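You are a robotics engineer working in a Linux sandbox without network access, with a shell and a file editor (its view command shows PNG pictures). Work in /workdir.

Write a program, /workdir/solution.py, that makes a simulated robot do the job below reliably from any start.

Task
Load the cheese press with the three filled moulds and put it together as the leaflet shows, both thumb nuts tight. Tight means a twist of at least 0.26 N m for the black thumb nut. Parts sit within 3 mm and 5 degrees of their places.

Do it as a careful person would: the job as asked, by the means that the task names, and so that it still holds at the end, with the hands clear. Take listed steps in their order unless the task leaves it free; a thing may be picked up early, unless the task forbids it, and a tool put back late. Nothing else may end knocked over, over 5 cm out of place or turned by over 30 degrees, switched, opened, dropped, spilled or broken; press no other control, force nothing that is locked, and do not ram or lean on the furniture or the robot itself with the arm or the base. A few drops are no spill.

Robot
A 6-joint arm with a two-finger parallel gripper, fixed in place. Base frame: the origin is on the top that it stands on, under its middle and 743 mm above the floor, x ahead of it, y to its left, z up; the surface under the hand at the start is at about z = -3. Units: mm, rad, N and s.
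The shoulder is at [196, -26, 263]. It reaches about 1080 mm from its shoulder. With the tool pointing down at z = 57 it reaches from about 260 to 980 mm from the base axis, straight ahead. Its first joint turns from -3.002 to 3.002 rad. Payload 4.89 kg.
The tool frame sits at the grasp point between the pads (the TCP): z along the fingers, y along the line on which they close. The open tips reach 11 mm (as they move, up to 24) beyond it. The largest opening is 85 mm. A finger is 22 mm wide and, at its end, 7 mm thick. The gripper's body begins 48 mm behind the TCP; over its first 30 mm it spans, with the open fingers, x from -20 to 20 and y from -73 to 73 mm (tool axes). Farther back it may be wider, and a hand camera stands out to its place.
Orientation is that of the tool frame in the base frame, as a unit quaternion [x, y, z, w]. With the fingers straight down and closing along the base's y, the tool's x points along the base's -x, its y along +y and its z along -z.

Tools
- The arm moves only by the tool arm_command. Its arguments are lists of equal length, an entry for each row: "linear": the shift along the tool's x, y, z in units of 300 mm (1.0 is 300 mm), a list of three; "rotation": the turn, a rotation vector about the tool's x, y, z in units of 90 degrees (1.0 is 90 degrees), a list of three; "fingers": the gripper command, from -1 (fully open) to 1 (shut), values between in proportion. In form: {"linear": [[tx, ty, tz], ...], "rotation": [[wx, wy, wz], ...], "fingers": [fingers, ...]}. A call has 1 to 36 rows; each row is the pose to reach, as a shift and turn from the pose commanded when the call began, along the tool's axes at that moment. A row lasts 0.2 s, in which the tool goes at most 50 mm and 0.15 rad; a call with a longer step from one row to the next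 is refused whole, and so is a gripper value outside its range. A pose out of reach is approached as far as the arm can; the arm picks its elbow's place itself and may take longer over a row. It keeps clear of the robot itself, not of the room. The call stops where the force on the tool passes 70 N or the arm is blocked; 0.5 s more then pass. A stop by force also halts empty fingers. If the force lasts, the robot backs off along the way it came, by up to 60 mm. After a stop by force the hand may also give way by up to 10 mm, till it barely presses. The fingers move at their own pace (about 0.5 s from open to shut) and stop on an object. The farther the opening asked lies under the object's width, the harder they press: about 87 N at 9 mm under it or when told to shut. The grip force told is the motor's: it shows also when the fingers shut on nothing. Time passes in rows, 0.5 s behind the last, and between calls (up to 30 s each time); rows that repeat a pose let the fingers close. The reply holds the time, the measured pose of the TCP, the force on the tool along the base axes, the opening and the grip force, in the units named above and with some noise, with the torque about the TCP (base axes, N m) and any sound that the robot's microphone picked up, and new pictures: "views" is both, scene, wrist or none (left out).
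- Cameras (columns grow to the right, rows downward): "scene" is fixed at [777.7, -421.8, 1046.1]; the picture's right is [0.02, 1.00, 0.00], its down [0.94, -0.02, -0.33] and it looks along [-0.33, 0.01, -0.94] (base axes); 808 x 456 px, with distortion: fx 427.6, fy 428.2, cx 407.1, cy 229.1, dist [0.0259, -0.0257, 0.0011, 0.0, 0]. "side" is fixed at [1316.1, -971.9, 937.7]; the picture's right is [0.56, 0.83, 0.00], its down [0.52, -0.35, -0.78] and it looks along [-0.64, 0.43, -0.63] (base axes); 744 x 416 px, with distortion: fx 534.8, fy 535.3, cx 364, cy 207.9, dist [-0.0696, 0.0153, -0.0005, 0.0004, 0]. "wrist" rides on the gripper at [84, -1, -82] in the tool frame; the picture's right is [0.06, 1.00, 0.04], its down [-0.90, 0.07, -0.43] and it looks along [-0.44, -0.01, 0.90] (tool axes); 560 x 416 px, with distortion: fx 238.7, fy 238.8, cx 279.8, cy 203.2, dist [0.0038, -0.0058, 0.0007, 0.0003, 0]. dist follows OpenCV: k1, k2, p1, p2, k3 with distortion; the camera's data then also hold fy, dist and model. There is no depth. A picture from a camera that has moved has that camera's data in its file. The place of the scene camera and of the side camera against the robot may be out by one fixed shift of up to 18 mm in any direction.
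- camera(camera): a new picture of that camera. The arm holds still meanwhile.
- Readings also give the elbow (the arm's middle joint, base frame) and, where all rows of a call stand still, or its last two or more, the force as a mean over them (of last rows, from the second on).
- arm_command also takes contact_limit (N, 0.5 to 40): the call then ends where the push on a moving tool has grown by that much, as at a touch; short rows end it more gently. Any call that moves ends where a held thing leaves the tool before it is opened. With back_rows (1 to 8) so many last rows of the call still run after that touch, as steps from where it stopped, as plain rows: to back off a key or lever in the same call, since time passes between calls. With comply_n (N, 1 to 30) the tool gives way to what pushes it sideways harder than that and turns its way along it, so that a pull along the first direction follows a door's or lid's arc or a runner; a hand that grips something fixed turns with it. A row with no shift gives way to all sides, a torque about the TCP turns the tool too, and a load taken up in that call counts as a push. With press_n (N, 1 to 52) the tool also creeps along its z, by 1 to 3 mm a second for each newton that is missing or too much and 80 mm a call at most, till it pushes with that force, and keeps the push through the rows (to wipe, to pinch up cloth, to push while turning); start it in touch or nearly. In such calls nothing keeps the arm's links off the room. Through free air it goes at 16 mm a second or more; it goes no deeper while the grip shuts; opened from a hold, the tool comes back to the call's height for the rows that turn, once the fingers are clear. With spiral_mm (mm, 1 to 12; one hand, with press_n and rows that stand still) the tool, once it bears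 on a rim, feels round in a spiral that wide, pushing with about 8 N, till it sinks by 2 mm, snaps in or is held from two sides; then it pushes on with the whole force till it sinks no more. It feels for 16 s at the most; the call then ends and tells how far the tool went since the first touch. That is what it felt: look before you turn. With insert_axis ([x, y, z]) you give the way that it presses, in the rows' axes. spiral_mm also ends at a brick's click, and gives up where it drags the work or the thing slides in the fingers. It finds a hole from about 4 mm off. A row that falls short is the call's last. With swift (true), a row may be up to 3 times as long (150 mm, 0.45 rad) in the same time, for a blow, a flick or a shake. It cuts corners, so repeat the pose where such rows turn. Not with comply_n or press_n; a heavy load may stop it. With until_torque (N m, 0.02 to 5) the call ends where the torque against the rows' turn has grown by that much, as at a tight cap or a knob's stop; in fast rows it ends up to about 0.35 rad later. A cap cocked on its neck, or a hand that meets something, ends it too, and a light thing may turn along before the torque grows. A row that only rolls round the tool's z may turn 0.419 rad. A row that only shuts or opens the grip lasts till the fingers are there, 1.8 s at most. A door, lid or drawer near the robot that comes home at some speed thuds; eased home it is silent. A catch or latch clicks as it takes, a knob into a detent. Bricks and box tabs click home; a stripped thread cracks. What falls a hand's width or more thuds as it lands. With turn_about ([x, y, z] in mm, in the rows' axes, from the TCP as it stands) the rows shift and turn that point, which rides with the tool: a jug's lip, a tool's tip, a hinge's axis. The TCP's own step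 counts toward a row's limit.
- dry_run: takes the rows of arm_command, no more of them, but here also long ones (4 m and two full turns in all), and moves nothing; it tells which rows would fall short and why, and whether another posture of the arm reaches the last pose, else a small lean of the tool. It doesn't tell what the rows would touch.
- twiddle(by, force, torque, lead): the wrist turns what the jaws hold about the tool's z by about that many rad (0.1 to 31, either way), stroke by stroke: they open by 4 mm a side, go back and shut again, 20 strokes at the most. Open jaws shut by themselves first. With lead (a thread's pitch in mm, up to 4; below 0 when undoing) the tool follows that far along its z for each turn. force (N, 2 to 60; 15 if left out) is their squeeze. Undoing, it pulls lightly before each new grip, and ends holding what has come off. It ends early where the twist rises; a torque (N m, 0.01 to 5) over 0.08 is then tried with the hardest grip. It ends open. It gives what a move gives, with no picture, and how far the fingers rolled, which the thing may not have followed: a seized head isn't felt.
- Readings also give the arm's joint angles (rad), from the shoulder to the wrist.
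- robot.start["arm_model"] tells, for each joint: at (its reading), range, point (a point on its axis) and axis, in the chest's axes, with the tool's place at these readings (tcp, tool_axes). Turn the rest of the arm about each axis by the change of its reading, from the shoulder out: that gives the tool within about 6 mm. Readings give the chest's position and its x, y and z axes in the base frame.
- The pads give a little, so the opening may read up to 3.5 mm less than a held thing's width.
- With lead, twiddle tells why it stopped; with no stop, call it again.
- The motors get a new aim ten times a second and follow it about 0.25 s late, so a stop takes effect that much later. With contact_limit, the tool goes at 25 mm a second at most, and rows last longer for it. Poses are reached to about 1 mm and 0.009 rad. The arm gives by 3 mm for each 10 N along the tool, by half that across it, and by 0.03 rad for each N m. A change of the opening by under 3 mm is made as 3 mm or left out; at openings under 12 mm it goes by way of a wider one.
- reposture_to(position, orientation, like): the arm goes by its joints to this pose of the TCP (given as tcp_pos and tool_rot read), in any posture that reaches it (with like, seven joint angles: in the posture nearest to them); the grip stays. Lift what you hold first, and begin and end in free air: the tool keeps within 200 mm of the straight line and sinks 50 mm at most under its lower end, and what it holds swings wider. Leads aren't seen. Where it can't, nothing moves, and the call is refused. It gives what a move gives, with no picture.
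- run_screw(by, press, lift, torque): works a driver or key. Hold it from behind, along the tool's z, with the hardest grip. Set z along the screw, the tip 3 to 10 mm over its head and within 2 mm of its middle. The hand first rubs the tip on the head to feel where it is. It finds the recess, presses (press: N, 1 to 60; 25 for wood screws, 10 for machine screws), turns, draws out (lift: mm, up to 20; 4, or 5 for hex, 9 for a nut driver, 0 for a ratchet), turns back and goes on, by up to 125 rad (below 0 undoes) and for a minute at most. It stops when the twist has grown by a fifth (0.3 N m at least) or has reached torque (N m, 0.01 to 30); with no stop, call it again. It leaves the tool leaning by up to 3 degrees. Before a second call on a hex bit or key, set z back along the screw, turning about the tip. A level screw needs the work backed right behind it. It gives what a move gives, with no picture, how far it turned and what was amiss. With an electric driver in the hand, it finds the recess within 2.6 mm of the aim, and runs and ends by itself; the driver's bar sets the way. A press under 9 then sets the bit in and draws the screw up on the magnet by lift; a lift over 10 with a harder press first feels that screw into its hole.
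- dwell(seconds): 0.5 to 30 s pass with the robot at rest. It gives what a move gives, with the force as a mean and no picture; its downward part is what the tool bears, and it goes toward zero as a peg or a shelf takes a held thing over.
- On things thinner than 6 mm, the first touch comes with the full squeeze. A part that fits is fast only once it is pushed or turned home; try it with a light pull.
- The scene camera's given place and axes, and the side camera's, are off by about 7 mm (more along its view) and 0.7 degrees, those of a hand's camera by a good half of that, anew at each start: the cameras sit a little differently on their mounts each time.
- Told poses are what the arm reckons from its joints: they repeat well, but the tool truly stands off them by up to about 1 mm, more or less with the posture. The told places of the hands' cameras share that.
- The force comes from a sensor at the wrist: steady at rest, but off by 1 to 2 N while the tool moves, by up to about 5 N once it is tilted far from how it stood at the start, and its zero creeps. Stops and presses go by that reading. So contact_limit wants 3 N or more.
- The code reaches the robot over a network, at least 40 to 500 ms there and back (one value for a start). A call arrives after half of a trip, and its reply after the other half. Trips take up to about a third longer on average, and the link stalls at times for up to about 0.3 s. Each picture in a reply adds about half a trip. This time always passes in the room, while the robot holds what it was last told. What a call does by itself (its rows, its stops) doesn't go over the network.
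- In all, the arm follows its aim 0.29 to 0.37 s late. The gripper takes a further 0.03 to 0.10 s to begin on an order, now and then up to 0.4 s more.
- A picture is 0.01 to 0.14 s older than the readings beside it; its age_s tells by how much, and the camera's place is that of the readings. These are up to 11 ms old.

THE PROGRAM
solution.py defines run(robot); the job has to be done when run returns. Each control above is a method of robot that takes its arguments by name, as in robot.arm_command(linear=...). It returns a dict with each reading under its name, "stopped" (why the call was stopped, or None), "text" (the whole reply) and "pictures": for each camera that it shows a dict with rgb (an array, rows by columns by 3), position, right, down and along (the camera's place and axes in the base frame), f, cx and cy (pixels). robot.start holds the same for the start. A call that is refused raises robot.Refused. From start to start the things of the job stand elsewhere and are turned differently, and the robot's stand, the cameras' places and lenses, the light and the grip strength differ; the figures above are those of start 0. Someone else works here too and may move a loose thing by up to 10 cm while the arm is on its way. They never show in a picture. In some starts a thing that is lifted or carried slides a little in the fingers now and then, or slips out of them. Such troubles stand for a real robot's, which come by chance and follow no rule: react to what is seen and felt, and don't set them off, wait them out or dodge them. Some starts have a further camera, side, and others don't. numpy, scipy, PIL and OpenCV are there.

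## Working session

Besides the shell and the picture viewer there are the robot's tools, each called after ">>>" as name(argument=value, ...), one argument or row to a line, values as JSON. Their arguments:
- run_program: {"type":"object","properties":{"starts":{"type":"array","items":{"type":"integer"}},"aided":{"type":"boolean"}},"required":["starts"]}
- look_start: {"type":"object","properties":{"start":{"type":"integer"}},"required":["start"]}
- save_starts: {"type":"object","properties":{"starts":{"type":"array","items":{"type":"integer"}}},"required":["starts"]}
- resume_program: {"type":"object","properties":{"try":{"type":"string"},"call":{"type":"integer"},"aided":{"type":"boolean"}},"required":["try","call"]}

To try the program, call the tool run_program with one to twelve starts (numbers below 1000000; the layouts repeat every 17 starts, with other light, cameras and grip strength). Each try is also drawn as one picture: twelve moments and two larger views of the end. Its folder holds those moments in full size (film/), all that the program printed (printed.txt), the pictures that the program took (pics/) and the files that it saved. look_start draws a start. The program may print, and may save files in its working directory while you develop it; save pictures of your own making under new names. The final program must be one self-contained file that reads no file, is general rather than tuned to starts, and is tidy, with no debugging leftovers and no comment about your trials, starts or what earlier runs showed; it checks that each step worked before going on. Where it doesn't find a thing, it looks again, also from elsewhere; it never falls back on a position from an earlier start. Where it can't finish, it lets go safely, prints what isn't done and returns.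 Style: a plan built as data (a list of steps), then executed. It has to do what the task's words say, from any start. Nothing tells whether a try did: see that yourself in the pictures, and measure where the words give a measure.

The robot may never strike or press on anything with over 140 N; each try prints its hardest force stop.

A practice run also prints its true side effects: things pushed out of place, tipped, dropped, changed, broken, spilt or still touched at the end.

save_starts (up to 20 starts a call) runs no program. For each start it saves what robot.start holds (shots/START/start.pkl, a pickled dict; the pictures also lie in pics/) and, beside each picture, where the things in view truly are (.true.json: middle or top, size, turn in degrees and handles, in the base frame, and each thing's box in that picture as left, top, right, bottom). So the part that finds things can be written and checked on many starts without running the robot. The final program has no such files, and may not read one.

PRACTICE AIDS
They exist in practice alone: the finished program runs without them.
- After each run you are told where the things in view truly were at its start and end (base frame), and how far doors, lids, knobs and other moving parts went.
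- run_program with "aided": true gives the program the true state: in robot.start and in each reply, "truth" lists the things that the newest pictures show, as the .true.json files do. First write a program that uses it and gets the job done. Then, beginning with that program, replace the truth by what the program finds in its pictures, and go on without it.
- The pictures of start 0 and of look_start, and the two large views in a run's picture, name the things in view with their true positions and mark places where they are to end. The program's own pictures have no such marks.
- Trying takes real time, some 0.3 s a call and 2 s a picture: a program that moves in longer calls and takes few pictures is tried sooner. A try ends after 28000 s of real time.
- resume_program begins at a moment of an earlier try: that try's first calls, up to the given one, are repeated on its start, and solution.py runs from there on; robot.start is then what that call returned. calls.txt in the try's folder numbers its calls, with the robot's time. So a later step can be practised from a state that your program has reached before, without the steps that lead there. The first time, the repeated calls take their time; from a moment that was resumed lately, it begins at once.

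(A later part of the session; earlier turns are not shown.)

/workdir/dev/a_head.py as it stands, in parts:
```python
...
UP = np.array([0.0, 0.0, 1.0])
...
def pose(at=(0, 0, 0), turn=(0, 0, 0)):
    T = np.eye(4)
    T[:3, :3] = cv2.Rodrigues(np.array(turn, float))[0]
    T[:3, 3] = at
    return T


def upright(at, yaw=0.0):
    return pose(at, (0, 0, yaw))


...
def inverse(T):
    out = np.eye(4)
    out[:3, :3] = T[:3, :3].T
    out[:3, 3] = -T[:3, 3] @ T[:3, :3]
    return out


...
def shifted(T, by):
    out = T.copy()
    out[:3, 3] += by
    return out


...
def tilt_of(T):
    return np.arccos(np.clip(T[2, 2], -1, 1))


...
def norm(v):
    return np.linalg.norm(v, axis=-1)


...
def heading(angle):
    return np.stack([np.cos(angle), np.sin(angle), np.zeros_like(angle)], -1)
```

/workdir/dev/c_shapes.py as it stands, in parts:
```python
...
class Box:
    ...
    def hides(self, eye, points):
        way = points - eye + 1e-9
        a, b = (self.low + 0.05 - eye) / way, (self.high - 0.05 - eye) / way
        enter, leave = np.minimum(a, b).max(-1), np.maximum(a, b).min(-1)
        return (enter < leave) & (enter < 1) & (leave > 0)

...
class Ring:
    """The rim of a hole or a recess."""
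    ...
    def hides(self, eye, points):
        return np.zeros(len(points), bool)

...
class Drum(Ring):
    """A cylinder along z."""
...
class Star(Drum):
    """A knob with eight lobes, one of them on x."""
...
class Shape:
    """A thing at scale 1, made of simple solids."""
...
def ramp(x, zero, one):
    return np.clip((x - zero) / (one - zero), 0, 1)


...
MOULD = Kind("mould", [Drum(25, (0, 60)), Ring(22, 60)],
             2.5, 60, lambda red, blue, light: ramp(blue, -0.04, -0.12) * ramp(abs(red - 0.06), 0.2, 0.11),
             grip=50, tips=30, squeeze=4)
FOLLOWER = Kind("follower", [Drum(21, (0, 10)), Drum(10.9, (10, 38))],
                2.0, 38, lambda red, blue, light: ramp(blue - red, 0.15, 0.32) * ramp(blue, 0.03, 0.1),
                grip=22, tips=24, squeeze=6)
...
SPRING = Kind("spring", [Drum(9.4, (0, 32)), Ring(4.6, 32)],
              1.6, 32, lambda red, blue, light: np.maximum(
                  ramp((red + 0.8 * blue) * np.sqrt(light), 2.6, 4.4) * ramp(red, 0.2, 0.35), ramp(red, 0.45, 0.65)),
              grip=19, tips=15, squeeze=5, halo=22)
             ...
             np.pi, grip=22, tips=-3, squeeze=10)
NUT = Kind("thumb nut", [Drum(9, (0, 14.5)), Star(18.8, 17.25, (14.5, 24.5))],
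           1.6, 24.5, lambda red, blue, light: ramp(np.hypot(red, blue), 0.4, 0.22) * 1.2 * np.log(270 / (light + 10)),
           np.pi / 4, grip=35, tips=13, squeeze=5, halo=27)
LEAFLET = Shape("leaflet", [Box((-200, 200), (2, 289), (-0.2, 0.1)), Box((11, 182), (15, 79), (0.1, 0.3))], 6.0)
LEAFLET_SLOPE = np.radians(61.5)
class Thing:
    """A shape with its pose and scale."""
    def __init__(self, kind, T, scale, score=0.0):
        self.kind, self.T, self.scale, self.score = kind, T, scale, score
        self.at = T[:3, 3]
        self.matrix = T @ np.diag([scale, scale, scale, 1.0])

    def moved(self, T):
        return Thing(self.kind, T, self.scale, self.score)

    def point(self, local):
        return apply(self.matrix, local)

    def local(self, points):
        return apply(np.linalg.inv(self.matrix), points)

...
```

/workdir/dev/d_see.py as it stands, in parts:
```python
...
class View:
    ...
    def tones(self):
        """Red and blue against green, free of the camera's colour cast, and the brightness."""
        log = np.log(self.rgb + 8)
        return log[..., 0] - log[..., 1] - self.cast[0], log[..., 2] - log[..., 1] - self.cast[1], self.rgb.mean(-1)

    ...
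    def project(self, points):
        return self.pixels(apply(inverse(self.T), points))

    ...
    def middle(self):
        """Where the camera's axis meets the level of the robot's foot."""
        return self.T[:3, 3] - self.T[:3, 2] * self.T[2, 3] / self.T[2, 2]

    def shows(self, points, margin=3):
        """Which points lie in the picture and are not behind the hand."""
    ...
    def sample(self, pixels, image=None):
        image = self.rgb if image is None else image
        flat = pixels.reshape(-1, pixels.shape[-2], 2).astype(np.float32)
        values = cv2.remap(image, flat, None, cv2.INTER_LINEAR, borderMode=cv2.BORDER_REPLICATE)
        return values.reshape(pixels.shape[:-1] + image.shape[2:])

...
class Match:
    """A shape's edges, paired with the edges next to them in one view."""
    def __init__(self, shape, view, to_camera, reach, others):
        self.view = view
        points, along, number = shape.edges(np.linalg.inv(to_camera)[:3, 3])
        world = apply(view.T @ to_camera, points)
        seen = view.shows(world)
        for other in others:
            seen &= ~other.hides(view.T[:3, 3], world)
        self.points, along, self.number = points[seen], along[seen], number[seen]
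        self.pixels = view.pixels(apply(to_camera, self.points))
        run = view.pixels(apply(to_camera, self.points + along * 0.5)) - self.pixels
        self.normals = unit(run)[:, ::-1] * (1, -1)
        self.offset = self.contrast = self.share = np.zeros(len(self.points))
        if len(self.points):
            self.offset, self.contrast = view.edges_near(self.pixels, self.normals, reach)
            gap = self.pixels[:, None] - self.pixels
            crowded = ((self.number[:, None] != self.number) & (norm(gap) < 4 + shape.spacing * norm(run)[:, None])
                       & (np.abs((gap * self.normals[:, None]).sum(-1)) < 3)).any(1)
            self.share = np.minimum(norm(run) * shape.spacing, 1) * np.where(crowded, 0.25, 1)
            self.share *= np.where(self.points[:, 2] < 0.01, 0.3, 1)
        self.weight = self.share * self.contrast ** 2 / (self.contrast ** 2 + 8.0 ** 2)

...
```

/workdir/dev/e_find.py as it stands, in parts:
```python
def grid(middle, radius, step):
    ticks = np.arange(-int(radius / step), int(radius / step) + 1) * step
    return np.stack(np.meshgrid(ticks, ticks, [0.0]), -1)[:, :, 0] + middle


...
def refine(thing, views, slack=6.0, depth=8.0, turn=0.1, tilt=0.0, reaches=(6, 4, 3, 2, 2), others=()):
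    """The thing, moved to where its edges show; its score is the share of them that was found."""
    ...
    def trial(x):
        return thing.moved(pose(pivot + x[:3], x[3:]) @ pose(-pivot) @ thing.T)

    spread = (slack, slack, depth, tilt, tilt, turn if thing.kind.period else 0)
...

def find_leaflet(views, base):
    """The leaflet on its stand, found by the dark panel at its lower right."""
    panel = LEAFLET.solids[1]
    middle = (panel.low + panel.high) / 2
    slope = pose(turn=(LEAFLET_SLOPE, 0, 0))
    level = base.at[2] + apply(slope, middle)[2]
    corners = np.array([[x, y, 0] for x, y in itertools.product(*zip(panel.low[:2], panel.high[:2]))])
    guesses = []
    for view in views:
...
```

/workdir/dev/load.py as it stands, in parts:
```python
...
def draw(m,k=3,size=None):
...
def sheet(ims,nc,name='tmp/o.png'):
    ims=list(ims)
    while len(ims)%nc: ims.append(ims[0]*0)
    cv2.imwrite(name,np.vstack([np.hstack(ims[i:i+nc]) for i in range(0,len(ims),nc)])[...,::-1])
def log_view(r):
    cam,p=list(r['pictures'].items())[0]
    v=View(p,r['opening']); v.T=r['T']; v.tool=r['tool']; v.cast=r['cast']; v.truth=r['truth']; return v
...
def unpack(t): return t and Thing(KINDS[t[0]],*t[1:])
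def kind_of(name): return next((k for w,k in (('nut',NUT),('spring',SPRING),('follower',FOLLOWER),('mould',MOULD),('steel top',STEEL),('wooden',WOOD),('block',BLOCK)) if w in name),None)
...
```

View /workdir/tmp/a.png

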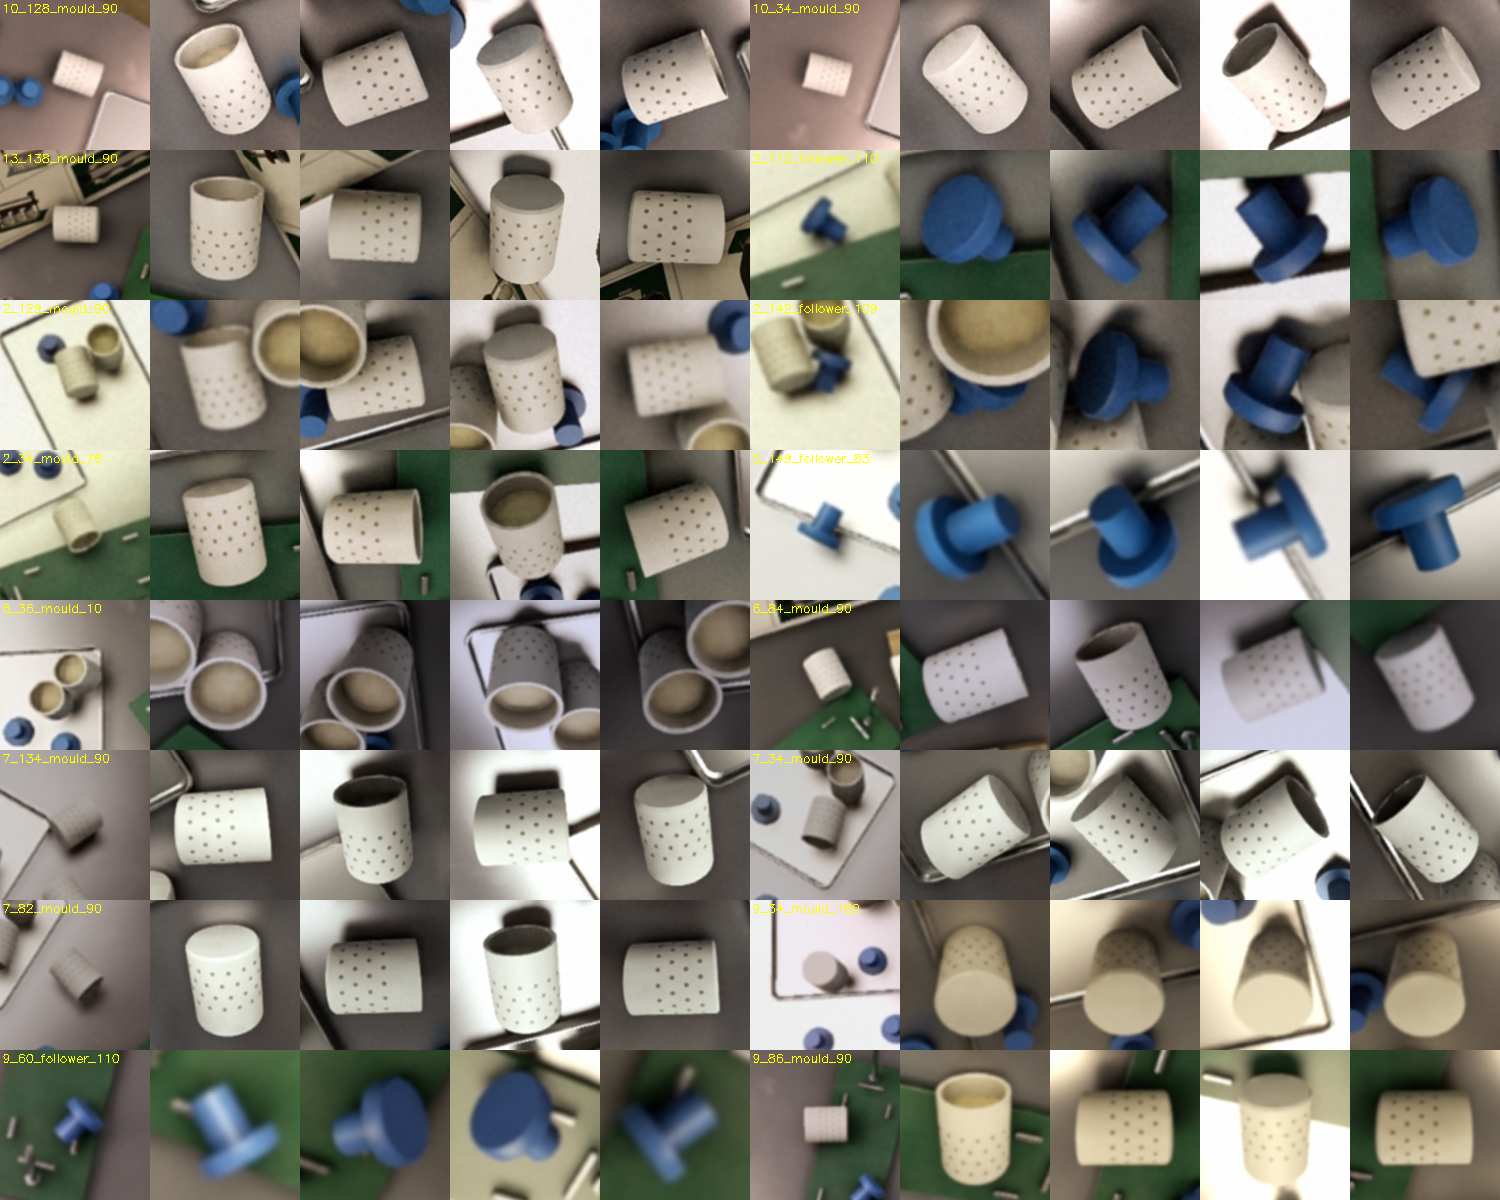

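View /workdir/tmp/o.png

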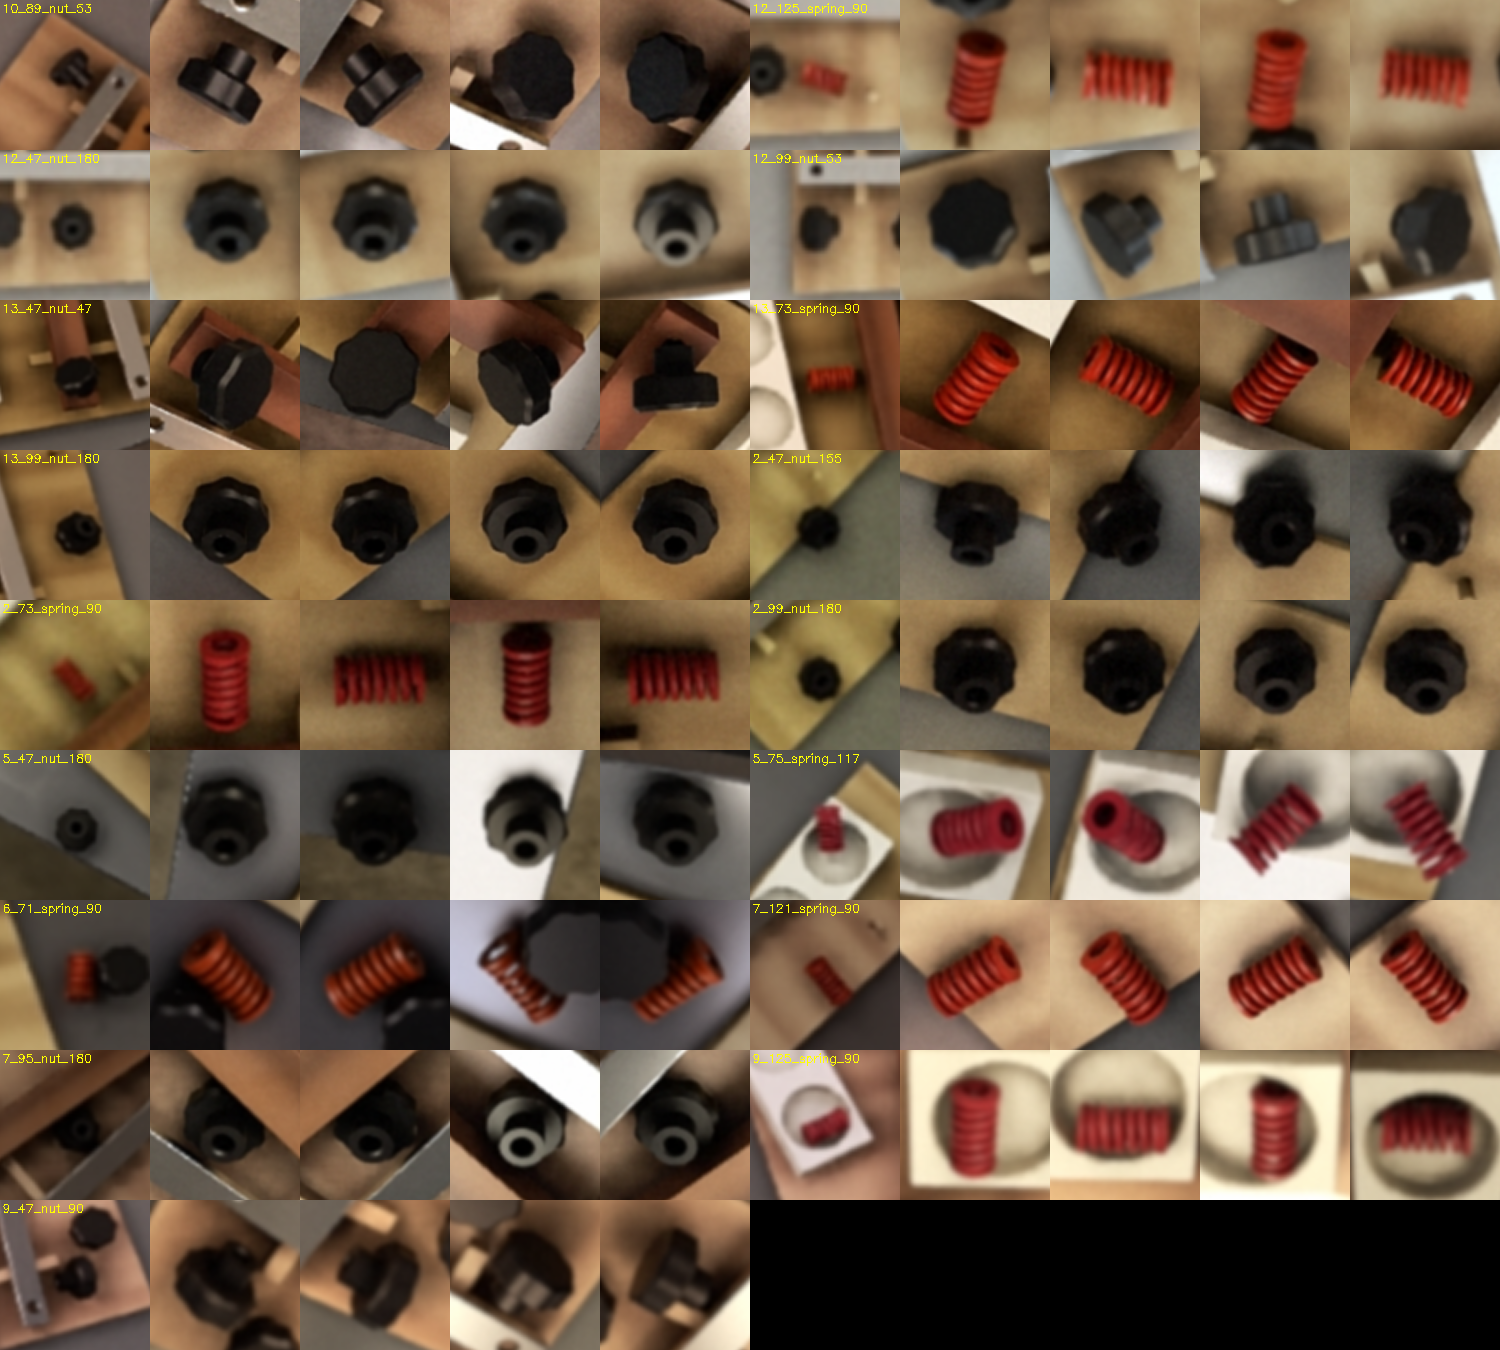

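```bash
cd /workdir && python3 - <<'E'
p='dev/c_shapes.py'; s=open(p).read()
s=s.replace("""        self.matrix = T @ np.diag([scale, scale, scale, 1.0])
""","""        self.matrix = T @ np.diag([scale, scale, scale, 1.0])
        self.middle = self.point(kind.height / 2 * UP)
""")
s=s.replace("""[Drum(9, (0, 14.5)), Star(18.8, 17.25, (14.5, 24.5))]""","""[Ring(4.2, 0), Drum(8, (0, 11.5)), Drum(14, (11.5, 11.6)), Star(18.8, 17.25, (14.5, 24.5))]""")
open(p,'w').write(s)
p='dev/e_find.py'; s=open(p).read()
s=s.replace("""def find_leaflet(views, base):""",'''def attitudes(kind, scale, middle, tilts, step=20):
    """The part around its middle, tipped by each of the tilts (degrees) toward all sides."""
    for tilt in np.radians(tilts):
        for yaw in np.linspace(0, 2 * np.pi, 1 + int(359 * np.sin(tilt) / step), endpoint=False):
            yield Thing(kind, upright(middle, yaw) @ pose(turn=(tilt, 0, 0)) @ pose(-kind.height / 2 * scale * UP), scale)


class Likeness:
    """Tells how much a view looks like a round part in some attitude, to within about 3 mm."""

    def __init__(self, view, kind, near):
        self.view = view
        blur = max(1.3 * view.focal[0] / norm(near - view.T[:3, 3]), 0.6)
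        smooth = cv2.GaussianBlur(view.rgb, (0, 0), blur - 0.3)
        gx, gy = (cv2.Sobel(smooth, -1, *order, scale=0.2 * blur) for order in ((1, 0), (0, 1)))
        gain = 1 / ((gx * gx + gy * gy).sum(-1) + 6.0 ** 2)
        maps = [(gy * gy - gx * gx).sum(-1) * gain, -2 * (gx * gy).sum(-1) * gain, kind.side_colour(*view.tones())]
        self.maps = cv2.GaussianBlur(np.dstack(maps).astype(np.float32), (0, 0), blur)

    def __call__(self, thing, middles):
        view, eye = self.view, self.view.T[:3, 3]
        points, along, _ = thing.kind.edges(thing.local(eye))
        pick = np.linspace(0, len(points) - 1, 50).astype(int)
        pixels = view.project(thing.point(points[pick]))
        run = view.project(thing.point(points[pick] + along[pick])) - pixels
        angle, weight = 2 * np.arctan2(run[:, 1], run[:, 0]), norm(run) / norm(run).sum()
        offsets = pixels - view.project(thing.middle)
        halo = 1.4 * norm(offsets).max() * heading(np.arange(10) * np.pi / 5)[:, :2]
        offsets = np.vstack([offsets, 0.55 * offsets[::4], halo]).astype(np.float32)
        nearer = np.float32((thing.middle - eye) @ view.T[:3, 2] / ((middles - eye) @ view.T[:3, 2]))
        values = view.sample(np.float32(view.project(middles))[:, None] + nearer[:, None, None] * offsets, self.maps)
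        edges = values[:, :50, 0] @ (weight * np.cos(angle)) + values[:, :50, 1] @ (weight * np.sin(angle))
        tint = values[:, 50:-10, 2].mean(1) - bool(thing.kind.halo) * values[:, -10:, 2].mean(1)
        return np.maximum(edges, 0) * np.clip(1.25 * tint, 0, 1)


def search_fallen(view, kind, scale, around, radius, count, blind=()):
    """The likeliest places, best first, of a round part that lies in any way on the level of `around`."""
    level = around + min(kind.height, kind.width) / 2 * scale * UP
    likeness = Likeness(view, kind, level)
    half = 3 * int(0.04 * (view.T[2, 3] - level[2]))
    found = []
    for tile in grid(level, radius + half, 2 * half).reshape(-1, 3):
        points = grid(tile, half, 3).reshape(-1, 3)
        points = points[(norm(points - level) < radius) & view.shows(points, 6)]
        for thing in blind:
            points = points[~thing.hides(view.T[:3, 3], points)]
        if len(points):
            points = points[view.sample(view.project(points), likeness.maps)[:, 2] > 0.3]
        for thing in attitudes(kind, scale, tile, kind.rests) if len(points) else ():
            scores = likeness(thing, points)
            found.append(Thing(kind, shifted(thing.T, points[scores.argmax()] - tile), scale, scores.max()))
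    best = []
    for thing in sorted(found, key=lambda thing: -thing.score):
        if len(best) < count and thing.score > 0.12 and all(norm(thing.middle - other.middle) > 35 for other in best):
            best.append(thing)
    return best


def measure_fallen(guess, views, others=()):
    """The pose of a round part that lies in any way near the guess."""
    kind = guess.kind
    likenesses = [Likeness(view, kind, guess.middle) for view in views]
    points = np.vstack([grid(guess.middle + z * UP, 27, 3).reshape(-1, 3) for z in range(-12, 29, 4)])
    found = []
    for thing in attitudes(kind, guess.scale, guess.middle, range(0, max(kind.rests) + 1, 30)):
        scores = np.mean([likeness(thing, points) for likeness in likenesses], 0)
        found.append(Thing(kind, shifted(thing.T, points[scores.argmax()] - guess.middle), guess.scale, scores.max()))
    found.sort(key=lambda thing: -thing.score)
    return found


def find_leaflet(views, base):''')
open(p,'w').write(s)
p='dev/c_shapes.py'; s=open(p).read()
s=s.replace("""LEAFLET = Shape(""","""for _k,_r in ((MOULD,(0,90,180)),(FOLLOWER,(0,110,180)),(SPRING,(0,90)),(NUT,(0,53,90,180))): _k.rests=_r; _k.side_colour=_k.colour
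MOULD.side_colour=lambda red, blue, light: ramp(np.hypot(red, blue), 0.45, 0.3) * ramp(light, 45, 75)
LEAFLET = Shape(""")
open(p,'w').write(s)
E
cat > tmp/scenefall.py <<'E'
exec(open('dev/load.py').read())
for f in sorted(glob.glob('tmp/drops/*')):
    if f.endswith('_0.pkl') or not any(w in f for w in sys.argv[1:]): continue
    d=pickle.load(open(f,'rb')); c=np.array(d['truth']['centre']); kind=kind_of(d['truth']['name'])
    r=d['scene']; v=log_view(r); base=unpack(r['base']); t0=time.time()
    F=search_fallen(v,kind,base.scale,base.at+4*UP,600,10,[t for t in [unpack(r['leaflet'])] if t])
    oth=[np.array(t['centre']) for t in r['truth'] if kind_of(t['name']) is kind and norm(t['centre']-c)>10]
    print(f[10:-4].ljust(20),' '.join(('*%.2f(%d)'%(t.score,norm(t.middle-c)) if norm(t.middle-c)<25 else '%.2f'%t.score) for t in F if all(norm(t.middle-o)>30 for o in oth)),round(time.time()-t0,1))
E
python3 tmp/scenefall.py mould follower > tmp/1.txt & python3 tmp/scenefall.py nut spring; wait; cat tmp/1.txt
```

```text
10_89_nut_53         0.49 0.46 0.45 0.44 0.42 0.39 0.38 0.37 *0.35(6) 3.1
12_125_spring_90     *0.52(5) 0.1
12_47_nut_180        *0.88(4) 0.70 0.50 0.48 0.46 0.45 0.40 0.38 0.38 3.9
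12_99_nut_53         0.69 *0.56(21) 0.50 0.48 0.43 0.43 0.39 0.39 0.38 5.5
13_47_nut_47         0.60 0.60 0.46 0.45 0.44 0.42 0.42 0.41 0.39 4.4
13_73_spring_90      *0.49(6) 0.1
13_99_nut_180        *0.77(6) 0.61 0.59 0.48 0.47 0.42 0.42 0.40 0.39 0.38 3.1
2_47_nut_155         *0.57(7) 0.56 0.55 0.55 0.52 0.52 0.46 0.45 0.45 4.8
2_73_spring_90       *0.58(4) 0.1
2_99_nut_180         *0.83(7) 0.57 0.56 0.55 0.54 0.53 0.52 0.44 0.43 4.7
5_47_nut_180         *0.80(6) 0.69 0.54 0.54 0.46 0.43 0.41 0.41 0.41 4.6
5_75_spring_117      *0.45(19) 0.1
6_71_spring_90       *0.50(6) 0.1
7_121_spring_90      *0.57(4) 0.1
7_95_nut_180         0.66 0.65 0.60 *0.50(6) 0.47 0.46 0.45 0.45 0.44 0.44 3.8
9_125_spring_90      *0.59(11) 0.1
9_47_nut_90          *0.61(14) 0.60 0.53 0.50 0.50 0.48 0.42 0.39 0.34 2.9
10_128_mould_90      0.72 0.69 *0.69(5) 0.59 0.44 0.42 0.39 0.38 2.5
10_34_mould_90       *0.81(5) 0.71 0.69 0.60 0.45 0.42 0.40 0.39 2.3
13_138_mould_90      *0.86(4) 0.66 0.48 0.48 0.46 0.43 0.42 0.40 2.6
2_112_follower_110   *0.41(6) 0.39 0.21 0.20 0.16 0.2
2_129_mould_90       0.77 0.58 0.56 0.54 0.52 0.51 0.49 0.46 0.46 4.4
2_142_follower_109   0.40 *0.37(4) 0.22 0.21 0.20 0.3
2_34_mould_76        0.77 0.57 0.56 0.55 0.54 0.48 0.47 0.47 4.3
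5_149_follower_83    *0.36(11) 0.26 0.22 0.1
6_36_mould_10        0.62 0.57 0.55 0.45 0.43 0.43 0.41 0.41 2.1
6_84_mould_90        *0.80(4) 0.63 0.54 0.48 0.48 0.45 0.43 0.43 2.1
7_134_mould_90       0.72 0.60 0.55 0.52 *0.51(17) 0.49 0.46 0.44 0.41 2.0
7_34_mould_90        *0.75(2) 0.71 0.58 0.51 0.49 0.49 0.48 0.46 2.4
7_82_mould_90        0.72 0.61 0.51 0.49 0.47 0.46 0.44 *0.41(11) 2.0
9_34_mould_180       *0.69(7) 0.64 0.59 0.57 0.51 0.51 0.51 0.46 2.7
9_60_follower_110    *0.53(5) 0.1
9_86_mould_90        *0.83(6) 0.65 0.59 0.53 0.51 0.51 0.50 0.49 3.1
```

```bash
cd /workdir && cat > tmp/wristfall.py <<'E'
exec(open('dev/load.py').read())
for f in sorted(glob.glob('tmp/drops/*')):
    if f.endswith('_0.pkl') or not any(w in f for w in sys.argv[1:]): continue
    d=pickle.load(open(f,'rb')); kind=kind_of(d['truth']['name'])
    for r in (d['after'],d['ring'][0]):
        v=log_view(r); base=unpack(r['base']); t0=time.time()
        cs=[np.array(t['centre']) for t in r['truth'] if kind_of(t['name']) is kind]
        c=min(cs+[np.array([1e3,1e3,1e3])],key=lambda c:norm(c-d['truth']['centre']))
        if norm(c-d['truth']['centre'])>100 or not v.shows(c[None],15)[0]: print(f[10:-4],'not in view'); continue
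        blind=[unpack(t) for t in [r['leaflet']]+r['loose'] if t and t[0]!=kind.name]
        F=search_fallen(v,kind,base.scale,np.r_[v.middle()[:2],base.at[2]+4],280,6,blind)
        oth=[o for o in cs if o is not c]
        print(f[10:-4].ljust(20),int(norm(v.T[:3,3]-c)),' '.join(('*%.2f(%d)'%(t.score,norm(t.middle-c)) if norm(t.middle-c)<25 else '%.2f'%t.score) for t in F if all(norm(t.middle-o)>30 for o in oth)),' t',round(time.time()-t0,1))
E
python3 tmp/wristfall.py mould > tmp/1.txt & python3 tmp/wristfall.py nut; wait; cat tmp/1.txt
```

```text
10_89_nut_53         295 *0.61(7) 0.56 0.39 0.36 0.35  t 2.0
10_89_nut_53         196 0.39 *0.37(12) 0.19 0.17 0.16  t 2.5
12_47_nut_180        337 *0.86(4) 0.35 0.35 0.30 0.27  t 1.6
12_47_nut_180        188 *0.82(4) 0.31 0.27 0.21 0.19  t 2.7
12_99_nut_53         294 *0.65(6) 0.39 0.31 0.30 0.26  t 1.7
12_99_nut_53         191 *0.83(8) 0.45 0.25 0.24 0.24  t 2.9
13_47_nut_47         278 0.44 0.44 0.40 0.39 0.35 0.28  t 1.5
13_47_nut_47         189 0.54 0.51 0.45 0.36 0.32  t 2.6
13_99_nut_180        291 *0.81(5) 0.43 0.38 0.37 0.30 0.29  t 1.5
13_99_nut_180        191 *0.73(5) 0.36 0.34 0.28 0.28 0.28  t 2.3
2_47_nut_155         252 *0.70(6) 0.37 0.30 0.23 0.22  t 1.9
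2_47_nut_155         191 *0.75(2) 0.36 0.29 0.28 0.27  t 2.2
2_99_nut_180         243 *0.80(4) 0.38 0.33 0.33 0.26  t 1.9
2_99_nut_180         191 *0.81(4) 0.39 0.35 0.34 0.32  t 2.3
5_47_nut_180         303 *0.72(11) 0.44 0.34 0.28 0.27 0.25  t 1.7
5_47_nut_180         189 *0.80(5) 0.50 0.46 0.46 0.45 0.45  t 2.6
7_95_nut_180         300 *0.56(5) 0.49 0.46 0.43 0.42 0.36  t 1.7
7_95_nut_180         184 *0.51(8) 0.39 0.37 0.30 0.19 0.18  t 2.3
9_47_nut_90          257 *0.48(16) 0.34 0.34 0.30 0.29  t 1.8
9_47_nut_90          192 *0.61(17) 0.51 0.36 0.33 0.29  t 2.9
10_128_mould_90      256 0.66 0.63 0.60 0.57 0.51 0.50  t 1.2
10_128_mould_90      198 0.74 0.68 0.67 0.62 *0.58(6) 0.52  t 1.3
10_34_mould_90       262 0.72 *0.71(6) 0.58 0.51 0.49  t 1.1
10_34_mould_90       192 0.80 0.76 *0.72(5) 0.71 0.70 0.69  t 1.3
13_138_mould_90      353 0.67 0.61 *0.58(4) 0.51 0.49  t 1.0
13_138_mould_90      238 *0.72(4) 0.63 0.56 0.52 0.52  t 0.8
2_129_mould_90       302 *0.61(1) 0.55 0.51 0.51 0.51  t 1.6
2_129_mould_90       324 0.61 *0.51(2) 0.50 0.48 0.46  t 1.3
2_34_mould_76        226 *0.80(2) 0.62 0.55 0.52 0.52  t 1.2
2_34_mould_76        188 *0.65(5) 0.53 0.49 0.43 0.41 0.41  t 1.4
6_36_mould_10        242 *0.63(13) 0.61 0.52 0.51 0.45  t 0.9
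6_36_mould_10        185 *0.77(8) 0.77 0.55 0.50 0.49  t 1.1
6_84_mould_90 not in view
6_84_mould_90        188 *0.76(4) 0.59 0.54 0.51 0.41 0.39  t 0.9
7_134_mould_90 not in view
7_134_mould_90       188 *0.84(5) 0.50 0.44 0.44  t 1.2
7_34_mould_90        241 0.66 *0.65(1) 0.59 0.50  t 1.0
7_34_mould_90        186 *0.80(1) 0.46 0.45 0.43  t 1.4
7_82_mould_90        246 *0.81(4) 0.60 0.53 0.41  t 1.2
7_82_mould_90        190 *0.79(4) 0.53 0.45 0.42  t 1.3
9_34_mould_180       279 0.63 *0.57(6) 0.54 0.50  t 1.0
9_34_mould_180       193 *0.77(6) 0.47 0.47 0.46 0.42  t 1.6
9_86_mould_90        284 *0.81(7) 0.58 0.48 0.46  t 1.0
9_86_mould_90        192 *0.77(7) 0.53 0.52 0.50 0.50  t 1.5
```

```bash
cd /workdir && python3 - <<'E'
p='dev/e_find.py'; s=open(p).read()
s=s.replace("""        for thing in attitudes(kind, scale, tile, kind.rests) if len(points) else ():
            scores = likeness(thing, points)
            found.append(Thing(kind, shifted(thing.T, points[scores.argmax()] - tile), scale, scores.max()))
""","""        for thing in attitudes(kind, scale, points.mean(0), kind.rests) if len(points) else ():
            scores = likeness(thing, points)
            found.append(Thing(kind, shifted(thing.T, points[scores.argmax()] - thing.middle), scale, scores.max()))
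""").replace("view.shows(points, 6)]","view.shows(points, 15)]")
s=s.replace("""        return thing.moved(pose(pivot + x[:3], x[3:]) @ pose(-pivot) @ thing.T)
""","""        return thing.moved(pose(pivot + x[:3], thing.T[:3, :3] @ x[3:]) @ pose(-pivot) @ thing.T)
""")
s=s.replace("""    found.sort(key=lambda thing: -thing.score)
    return found


def find_leaflet""","""    fits = []
    for thing in sorted(found, key=lambda thing: -thing.score)[:8]:
        for spin in (0, kind.period / 2) if kind.period else (0,):
            fit = refine(thing.moved(thing.T @ upright((0, 0, 0), spin)), views, turn=0.2, tilt=0.2, others=others)
            fit.parts = thing.score, fit.score, np.mean([likeness(fit, fit.middle[None])[0] for likeness in likenesses])
            fits.append(fit)
    return sorted(fits, key=lambda thing: -thing.score)


def find_leaflet""")
open(p,'w').write(s)
p='dev/d_see.py'; s=open(p).read()
s=s.replace("""            self.share *= np.where(self.points[:, 2] < 0.01, 0.3, 1)
""","""            self.share *= np.where((self.points[:, 2] < 0.01) & ((view.T @ to_camera)[2, 2] > 0.8), 0.3, 1)
""")
open(p,'w').write(s)
E
cat > tmp/ringfall.py <<'E'
exec(open('dev/load.py').read())
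ims=[]; out={}
for f in sorted(glob.glob('tmp/drops/*')):
    if not any(w in f for w in sys.argv[2:]): continue
    d=pickle.load(open(f,'rb')); kind=kind_of(d['truth']['name'])
    V=[log_view(r) for r in d['ring']]; r=d['ring'][0]; base=unpack(r['base']); t0=time.time()
    tr=[min((t for t in v.truth if kind_of(t['name']) is kind),key=lambda t:norm(np.subtract(t['centre'],d['truth']['centre'])),default=d['truth']) for v in V]
    c=np.array(tr[1]['centre']); moved=np.ptp([t['centre'] for t in tr],axis=0).max()
    g=next(attitudes(kind,base.scale,np.r_[c[:2]+(7,-5),base.at[2]+4+min(kind.height,kind.width)/2],[0]))
    oth=[t for t in map(unpack,r['loose']) if norm(t.middle-c)>20]
    F=measure_fallen(g,V,oth); b=F[0]
    alt=next((t for t in F if (abs if kind is SPRING else float)(t.T[:3,2]@b.T[:3,2])<0.9),None)
    print(f[10:-4].ljust(20),len(V),'mv',moved,'tilt',tr[1]['tilt'],round(np.degrees(tilt_of(b.T))),'d',(b.middle-c).round(1),np.round(b.parts,2),'alt',alt and (round(np.degrees(np.arccos(alt.T[:3,2]@b.T[:3,2]))),np.round(alt.parts,2).tolist()),round(time.time()-t0,1))
    out[f]=b.T
    if not f.endswith('_0.pkl'):
        row=[draw(Match(kind,v,inverse(v.T)@b.matrix,2,oth),4,180) for v in V]
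        ims+=row+[row[0]*0]*(4-len(row))
sheet(ims,8,sys.argv[1]); pickle.dump(out,open(sys.argv[1]+'.pkl','wb'))
E
python3 tmp/ringfall.py tmp/a.png mould follower > tmp/1.txt & python3 tmp/ringfall.py tmp/o.png nut spring; wait; cat tmp/1.txt
```

```text
10_115_spring_0      4 mv 0.0 tilt 0 0 d [-0.1 -0.4  1.9] [0.53 0.83 0.64] alt (28, [0.26, 0.42, 0.35]) 1.6
10_47_nut_0          4 mv 0.0 tilt 0 0 d [-0.5 -0.   0.7] [0.5  0.82 0.73] alt None 2.7
10_73_spring_0       4 mv 0.0 tilt 0 5 d [ 0.9  0.8 -1.7] [0.24 0.47 0.41] alt (59, [0.23, 0.4, 0.2]) 1.3
10_89_nut_53         4 mv 0.0 tilt 53 11 d [  1.2   6.8 -13.1] [0.34 0.33 0.39] alt (37, [0.34, 0.31, 0.32]) 3.7
12_125_spring_90     4 mv 0.0 tilt 90 92 d [0.1 0.1 0.2] [0.35 0.49 0.72] alt (26, [0.35, 0.46, 0.54]) 1.3
12_47_nut_180        4 mv 0.0 tilt 180 1 d [ -0.1  -0.3 -12.2] [0.67 0.66 0.71] alt None 2.5
12_73_spring_0       4 mv 0.0 tilt 0 0 d [ 0.2 -0.5  1.3] [0.63 0.79 0.72] alt (33, [0.29, 0.36, 0.25]) 1.3
12_99_nut_53         4 mv 0.0 tilt 53 27 d [ 0.4  2.1 -7.9] [0.49 0.39 0.54] alt (41, [0.51, 0.35, 0.52]) 2.2
13_125_spring_0      4 mv 0.0 tilt 0 0 d [-0.8 -0.   1.3] [0.54 0.82 0.79] alt (32, [0.25, 0.4, 0.26]) 1.3
13_47_nut_47         4 mv 0.0 tilt 47 28 d [-0.1  1.  -4.5] [0.4  0.42 0.46] alt (27, [0.34, 0.33, 0.41]) 2.4
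13_73_spring_90      4 mv 0.0 tilt 90 90 d [-0.5  0.2  1.2] [0.39 0.55 0.56] alt (149, [0.29, 0.42, 0.3]) 1.4
13_99_nut_180        4 mv 0.0 tilt 180 1 d [ -0.2  -0.4 -12.7] [0.63 0.68 0.71] alt None 3.2
2_47_nut_155         4 mv 0.0 tilt 155 24 d [  1.3  -5.1 -10.5] [0.43 0.57 0.54] alt (40, [0.42, 0.39, 0.48]) 2.4
2_73_spring_90       4 mv 0.0 tilt 90 91 d [0.3 1.  1.3] [0.55 0.56 0.68] alt (34, [0.37, 0.46, 0.4]) 1.3
2_99_nut_180         4 mv 0.0 tilt 180 1 d [  0.2  -0.1 -12.4] [0.63 0.7  0.69] alt None 2.5
5_123_spring_0       4 mv 0.0 tilt 0 1 d [ 0.3 -0.3  2.1] [0.3  0.83 0.69] alt (29, [0.31, 0.39, 0.35]) 1.3
5_47_nut_180         4 mv 0.0 tilt 180 1 d [ -0.1  -0.2 -11.9] [0.52 0.59 0.63] alt (32, [0.44, 0.44, 0.46]) 3.4
5_75_spring_117      4 mv 0.0 tilt 117 61 d [-0.2 -0.1  1.8] [0.49 0.63 0.61] alt (141, [0.35, 0.48, 0.34]) 1.2
6_123_spring_0       4 mv 0.0 tilt 0 0 d [-1.   0.1  1.2] [0.59 0.83 0.67] alt (64, [0.29, 0.35, 0.29]) 1.6
6_71_spring_90       4 mv 0.0 tilt 90 87 d [ 0.1 -0.  -0.1] [0.4  0.57 0.41] alt (148, [0.29, 0.38, 0.28]) 1.3
6_97_nut_0           4 mv 0.0 tilt 0 1 d [-0.7 -0.5  0. ] [0.43 0.63 0.62] alt None 2.5
7_121_spring_90      4 mv 0.0 tilt 90 89 d [ 0.1 -0.3 -0.4] [0.5  0.6  0.68] alt (27, [0.42, 0.5, 0.38]) 1.3
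7_69_spring_0        4 mv 0.0 tilt 0 0 d [0.2 0.1 1. ] [0.31 0.88 0.71] alt (66, [0.29, 0.44, 0.35]) 1.4
7_95_nut_180         4 mv 0.0 tilt 180 2 d [  0.4   0.1 -11.8] [0.42 0.55 0.46] alt (175, [0.34, 0.42, 0.36]) 2.5
9_125_spring_90      4 mv 0.0 tilt 90 92 d [1.5 0.2 1. ] [0.57 0.55 0.65] alt (26, [0.43, 0.41, 0.44]) 1.2
9_47_nut_90          4 mv 0.0 tilt 90 89 d [ 0.4 -1.1  0.9] [0.29 0.51 0.39] alt (95, [0.29, 0.35, 0.36]) 2.5
9_73_spring_0        4 mv 0.0 tilt 0 1 d [ 0.8 -0.2  1. ] [0.63 0.76 0.7 ] alt (39, [0.3, 0.38, 0.3]) 1.4
9_99_nut_0           4 mv 0.0 tilt 0 0 d [ 0.  -0.2 -0.6] [0.53 0.6  0.62] alt None 2.3
10_102_follower_0    4 mv 0.0 tilt 0 0 d [ 0.6 -0.1  1.3] [0.38 0.77 0.64] alt (64, [0.37, 0.29, 0.35]) 2.4
10_128_mould_90      4 mv 0.0 tilt 90 90 d [ 0.5 -0.1  2. ] [0.52 0.77 0.79] alt (178, [0.51, 0.77, 0.79]) 2.0
10_141_follower_0    4 mv 0.0 tilt 0 0 d [ 0.4 -0.2  1.4] [0.71 0.81 0.74] alt (138, [0.45, 0.39, 0.42]) 1.9
10_34_mould_90       4 mv 0.0 tilt 90 90 d [0.2 0.3 1.9] [0.37 0.8  0.77] alt (179, [0.71, 0.78, 0.77]) 2.0
10_60_follower_0     4 mv 0.0 tilt 0 0 d [0.5 0.2 1.1] [0.44 0.77 0.72] alt None 2.3
12_112_follower_0    4 mv 0.0 tilt 0 0 d [ 0.5 -0.3  1. ] [0.44 0.73 0.71] alt None 2.0
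12_138_mould_0       4 mv 0.0 tilt 0 0 d [ 0.3 -0.1  1. ] [0.71 0.7  0.73] alt (179, [0.64, 0.64, 0.66]) 2.0
12_34_mould_0        4 mv 0.0 tilt 0 0 d [-0.   0.   1.1] [0.75 0.71 0.79] alt (180, [0.7, 0.65, 0.74]) 2.0
12_60_follower_0     4 mv 0.0 tilt 0 0 d [-0.5 -0.7  1.2] [0.68 0.75 0.72] alt (27, [0.47, 0.3, 0.49]) 2.0
12_86_mould_0        4 mv 0.0 tilt 0 0 d [-0.1 -0.8  1. ] [0.76 0.73 0.81] alt (179, [0.71, 0.68, 0.77]) 1.9
13_112_follower_0    4 mv 0.0 tilt 0 0 d [0.3 0.2 1.3] [0.41 0.8  0.74] alt (28, [0.42, 0.29, 0.44]) 2.2
13_138_mould_90      4 mv 0.0 tilt 90 88 d [-0.5  0.   0.5] [0.31 0.83 0.79] alt (177, [0.33, 0.79, 0.8]) 2.3
13_151_follower_0    4 mv 0.0 tilt 0 0 d [-0.4  0.3  1.3] [0.7  0.78 0.75] alt (33, [0.48, 0.31, 0.47]) 2.1
13_34_mould_0        4 mv 0.0 tilt 0 180 d [-0.3  0.5  1.7] [0.68 0.81 0.77] alt (180, [0.76, 0.75, 0.81]) 2.2
13_60_follower_0     4 mv 0.0 tilt 0 0 d [-0.1  1.   1.3] [0.72 0.81 0.76] alt None 2.1
13_86_mould_0        4 mv 0.0 tilt 0 180 d [0.4 0.2 1.6] [0.68 0.79 0.75] alt (180, [0.75, 0.73, 0.8]) 2.8
2_112_follower_110   4 mv 0.0 tilt 110 110 d [-0.4  0.8  0.9] [0.47 0.59 0.59] alt (33, [0.36, 0.32, 0.43]) 2.4
2_129_mould_90       4 mv 0.0 tilt 90 88 d [ 0.3 -0.2  0.7] [0.47 0.7  0.64] alt (178, [0.51, 0.69, 0.67]) 2.2
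2_142_follower_109   4 mv 0.0 tilt 109 99 d [2.6 3.9 2.5] [0.24 0.35 0.31] alt (108, [0.19, 0.26, 0.19]) 2.0
2_34_mould_76        4 mv 0.0 tilt 76 104 d [0.4 1.  1.1] [0.48 0.84 0.8 ] alt (179, [0.44, 0.78, 0.81]) 2.2
2_60_follower_0      4 mv 0.0 tilt 0 0 d [-0.2  0.7  1.1] [0.71 0.79 0.73] alt (137, [0.43, 0.44, 0.49]) 2.2
2_86_mould_0         4 mv 0.0 tilt 0 180 d [ 0.5 -0.   1.2] [0.78 0.77 0.8 ] alt (180, [0.82, 0.72, 0.84]) 2.1
5_110_follower_0     4 mv 0.0 tilt 0 0 d [-0.1  0.2  2.2] [0.44 0.79 0.76] alt (33, [0.46, 0.3, 0.46]) 1.9
5_136_mould_0        4 mv 0.0 tilt 0 180 d [-0.5  0.3  2.6] [0.74 0.79 0.8 ] alt (180, [0.8, 0.78, 0.83]) 2.0
5_149_follower_83    4 mv 0.0 tilt 83 83 d [-0.6  0.8  1.9] [0.45 0.77 0.63] alt (107, [0.31, 0.34, 0.34]) 1.9
5_34_mould_0         4 mv 0.0 tilt 0 0 d [-0.2 -0.1  1.8] [0.76 0.81 0.8 ] alt (180, [0.69, 0.78, 0.76]) 2.1
5_60_follower_0      4 mv 0.0 tilt 0 0 d [-0.6  0.5  2.3] [0.44 0.8  0.76] alt (32, [0.46, 0.3, 0.45]) 2.2
5_88_mould_0         4 mv 0.0 tilt 0 0 d [-0.1 -0.1  1.8] [0.74 0.79 0.79] alt (180, [0.67, 0.74, 0.74]) 2.0
6_110_follower_0     4 mv 0.0 tilt 0 0 d [-0.7  0.3  0.6] [0.67 0.77 0.72] alt (138, [0.45, 0.34, 0.43]) 2.0
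6_145_follower_0     4 mv 0.0 tilt 0 0 d [-0.   0.2  0.6] [0.48 0.73 0.7 ] alt (41, [0.43, 0.27, 0.41]) 2.0
6_36_mould_10        4 mv 0.0 tilt 10 10 d [-0.4 -0.   0.2] [0.62 0.78 0.78] alt (176, [0.55, 0.52, 0.66]) 2.0
6_58_follower_0      4 mv 0.0 tilt 0 0 d [-0.3 -0.5  0.7] [0.42 0.75 0.7 ] alt (139, [0.41, 0.33, 0.4]) 2.2
6_84_mould_90        4 mv 0.0 tilt 90 89 d [-0.4 -0.   0.8] [0.4  0.81 0.8 ] alt (178, [0.66, 0.8, 0.82]) 1.9
7_108_follower_0     4 mv 0.0 tilt 0 0 d [-0.7  0.4  1.2] [0.33 0.76 0.63] alt (152, [0.37, 0.31, 0.38]) 1.8
7_134_mould_90       4 mv 0.0 tilt 90 88 d [-0.2 -0.2  0.7] [0.68 0.81 0.75] alt (178, [0.69, 0.8, 0.74]) 1.6
7_147_follower_0     4 mv 0.0 tilt 0 0 d [-0.9 -0.4  1.1] [0.45 0.82 0.73] alt (32, [0.44, 0.28, 0.46]) 1.9
7_34_mould_90        4 mv 0.0 tilt 90 89 d [-0.5 -0.1  0.6] [0.63 0.77 0.72] alt (179, [0.62, 0.77, 0.71]) 2.0
7_56_follower_0      4 mv 0.0 tilt 0 0 d [-0.2 -0.6  1.4] [0.44 0.78 0.72] alt (147, [0.42, 0.29, 0.44]) 2.3
7_82_mould_90        4 mv 0.0 tilt 90 89 d [-0.5  0.6  0.8] [0.74 0.84 0.83] alt (178, [0.35, 0.83, 0.82]) 2.1
9_112_follower_0     4 mv 0.0 tilt 0 0 d [ 0.4 -0.1  0.7] [0.42 0.7  0.68] alt (28, [0.38, 0.28, 0.37]) 2.1
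9_138_mould_0        4 mv 0.0 tilt 0 0 d [ 0.2 -0.4  0.7] [0.78 0.71 0.82] alt (179, [0.73, 0.64, 0.79]) 2.0
9_151_follower_0     4 mv 0.0 tilt 0 0 d [-0.1  0.5  1.4] [0.56 0.68 0.59] alt (179, [0.39, 0.51, 0.51]) 2.1
9_34_mould_180       4 mv 0.0 tilt 180 179 d [ 0.3 -0.4 -0.1] [0.7  0.68 0.77] alt (179, [0.67, 0.52, 0.7]) 2.2
9_60_follower_110    4 mv 0.0 tilt 110 108 d [ 0.1 -0.   0.8] [0.26 0.63 0.59] alt (107, [0.26, 0.28, 0.25]) 2.2
9_86_mould_90        4 mv 0.0 tilt 90 89 d [ 0.1 -0.2  0.5] [0.71 0.71 0.82] alt (178, [0.34, 0.71, 0.81]) 2.0
```

```bash
cd /workdir && cat > tmp/nutfit.py <<'E'
exec(open('dev/load.py').read())
ims=[]; out={}
for name in ('10_89_nut_53','12_99_nut_53','13_47_nut_47','13_99_nut_180'):
    f='tmp/drops/'+name+'.pkl'
    d=pickle.load(open(f,'rb')); kind=NUT
    V=[log_view(r) for r in d['ring']]; r=d['ring'][0]; base=unpack(r['base'])
    c=np.array(d['truth']['centre'])+UP
    F=[refine(t.moved(t.T@upright((0,0,0),sp)),V,2,2,0.2,0.1) for t in attitudes(kind,base.scale,c,[d['truth']['tilt']]) for sp in (0,0.26,0.52)]
    b=max(F,key=lambda t:t.score); print(name,b.score,np.degrees(tilt_of(b.T)),b.middle-c)
    for v in V:
        v.rgb=255*(v.rgb/255)**0.6
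        ims.append(draw(Match(kind,v,inverse(v.T)@b.matrix,2,()),8,380))
sheet(ims,4)
E
python3 tmp/nutfit.py
```

```text
10_89_nut_53 0.6271501119145734 53.33950338065672 [-0.07925811 -0.68474607  0.49271676]
12_99_nut_53 0.5891459008714899 51.700508606045766 [-0.8902648  0.2139571 -0.2707472]
13_47_nut_47 0.5987535448565873 44.66049062836832 [-0.32672594  0.4194536  -0.22587511]
13_99_nut_180 0.4561652126304871 177.29162912503304 [ 0.04645491 -0.56052126  1.71576468]
```

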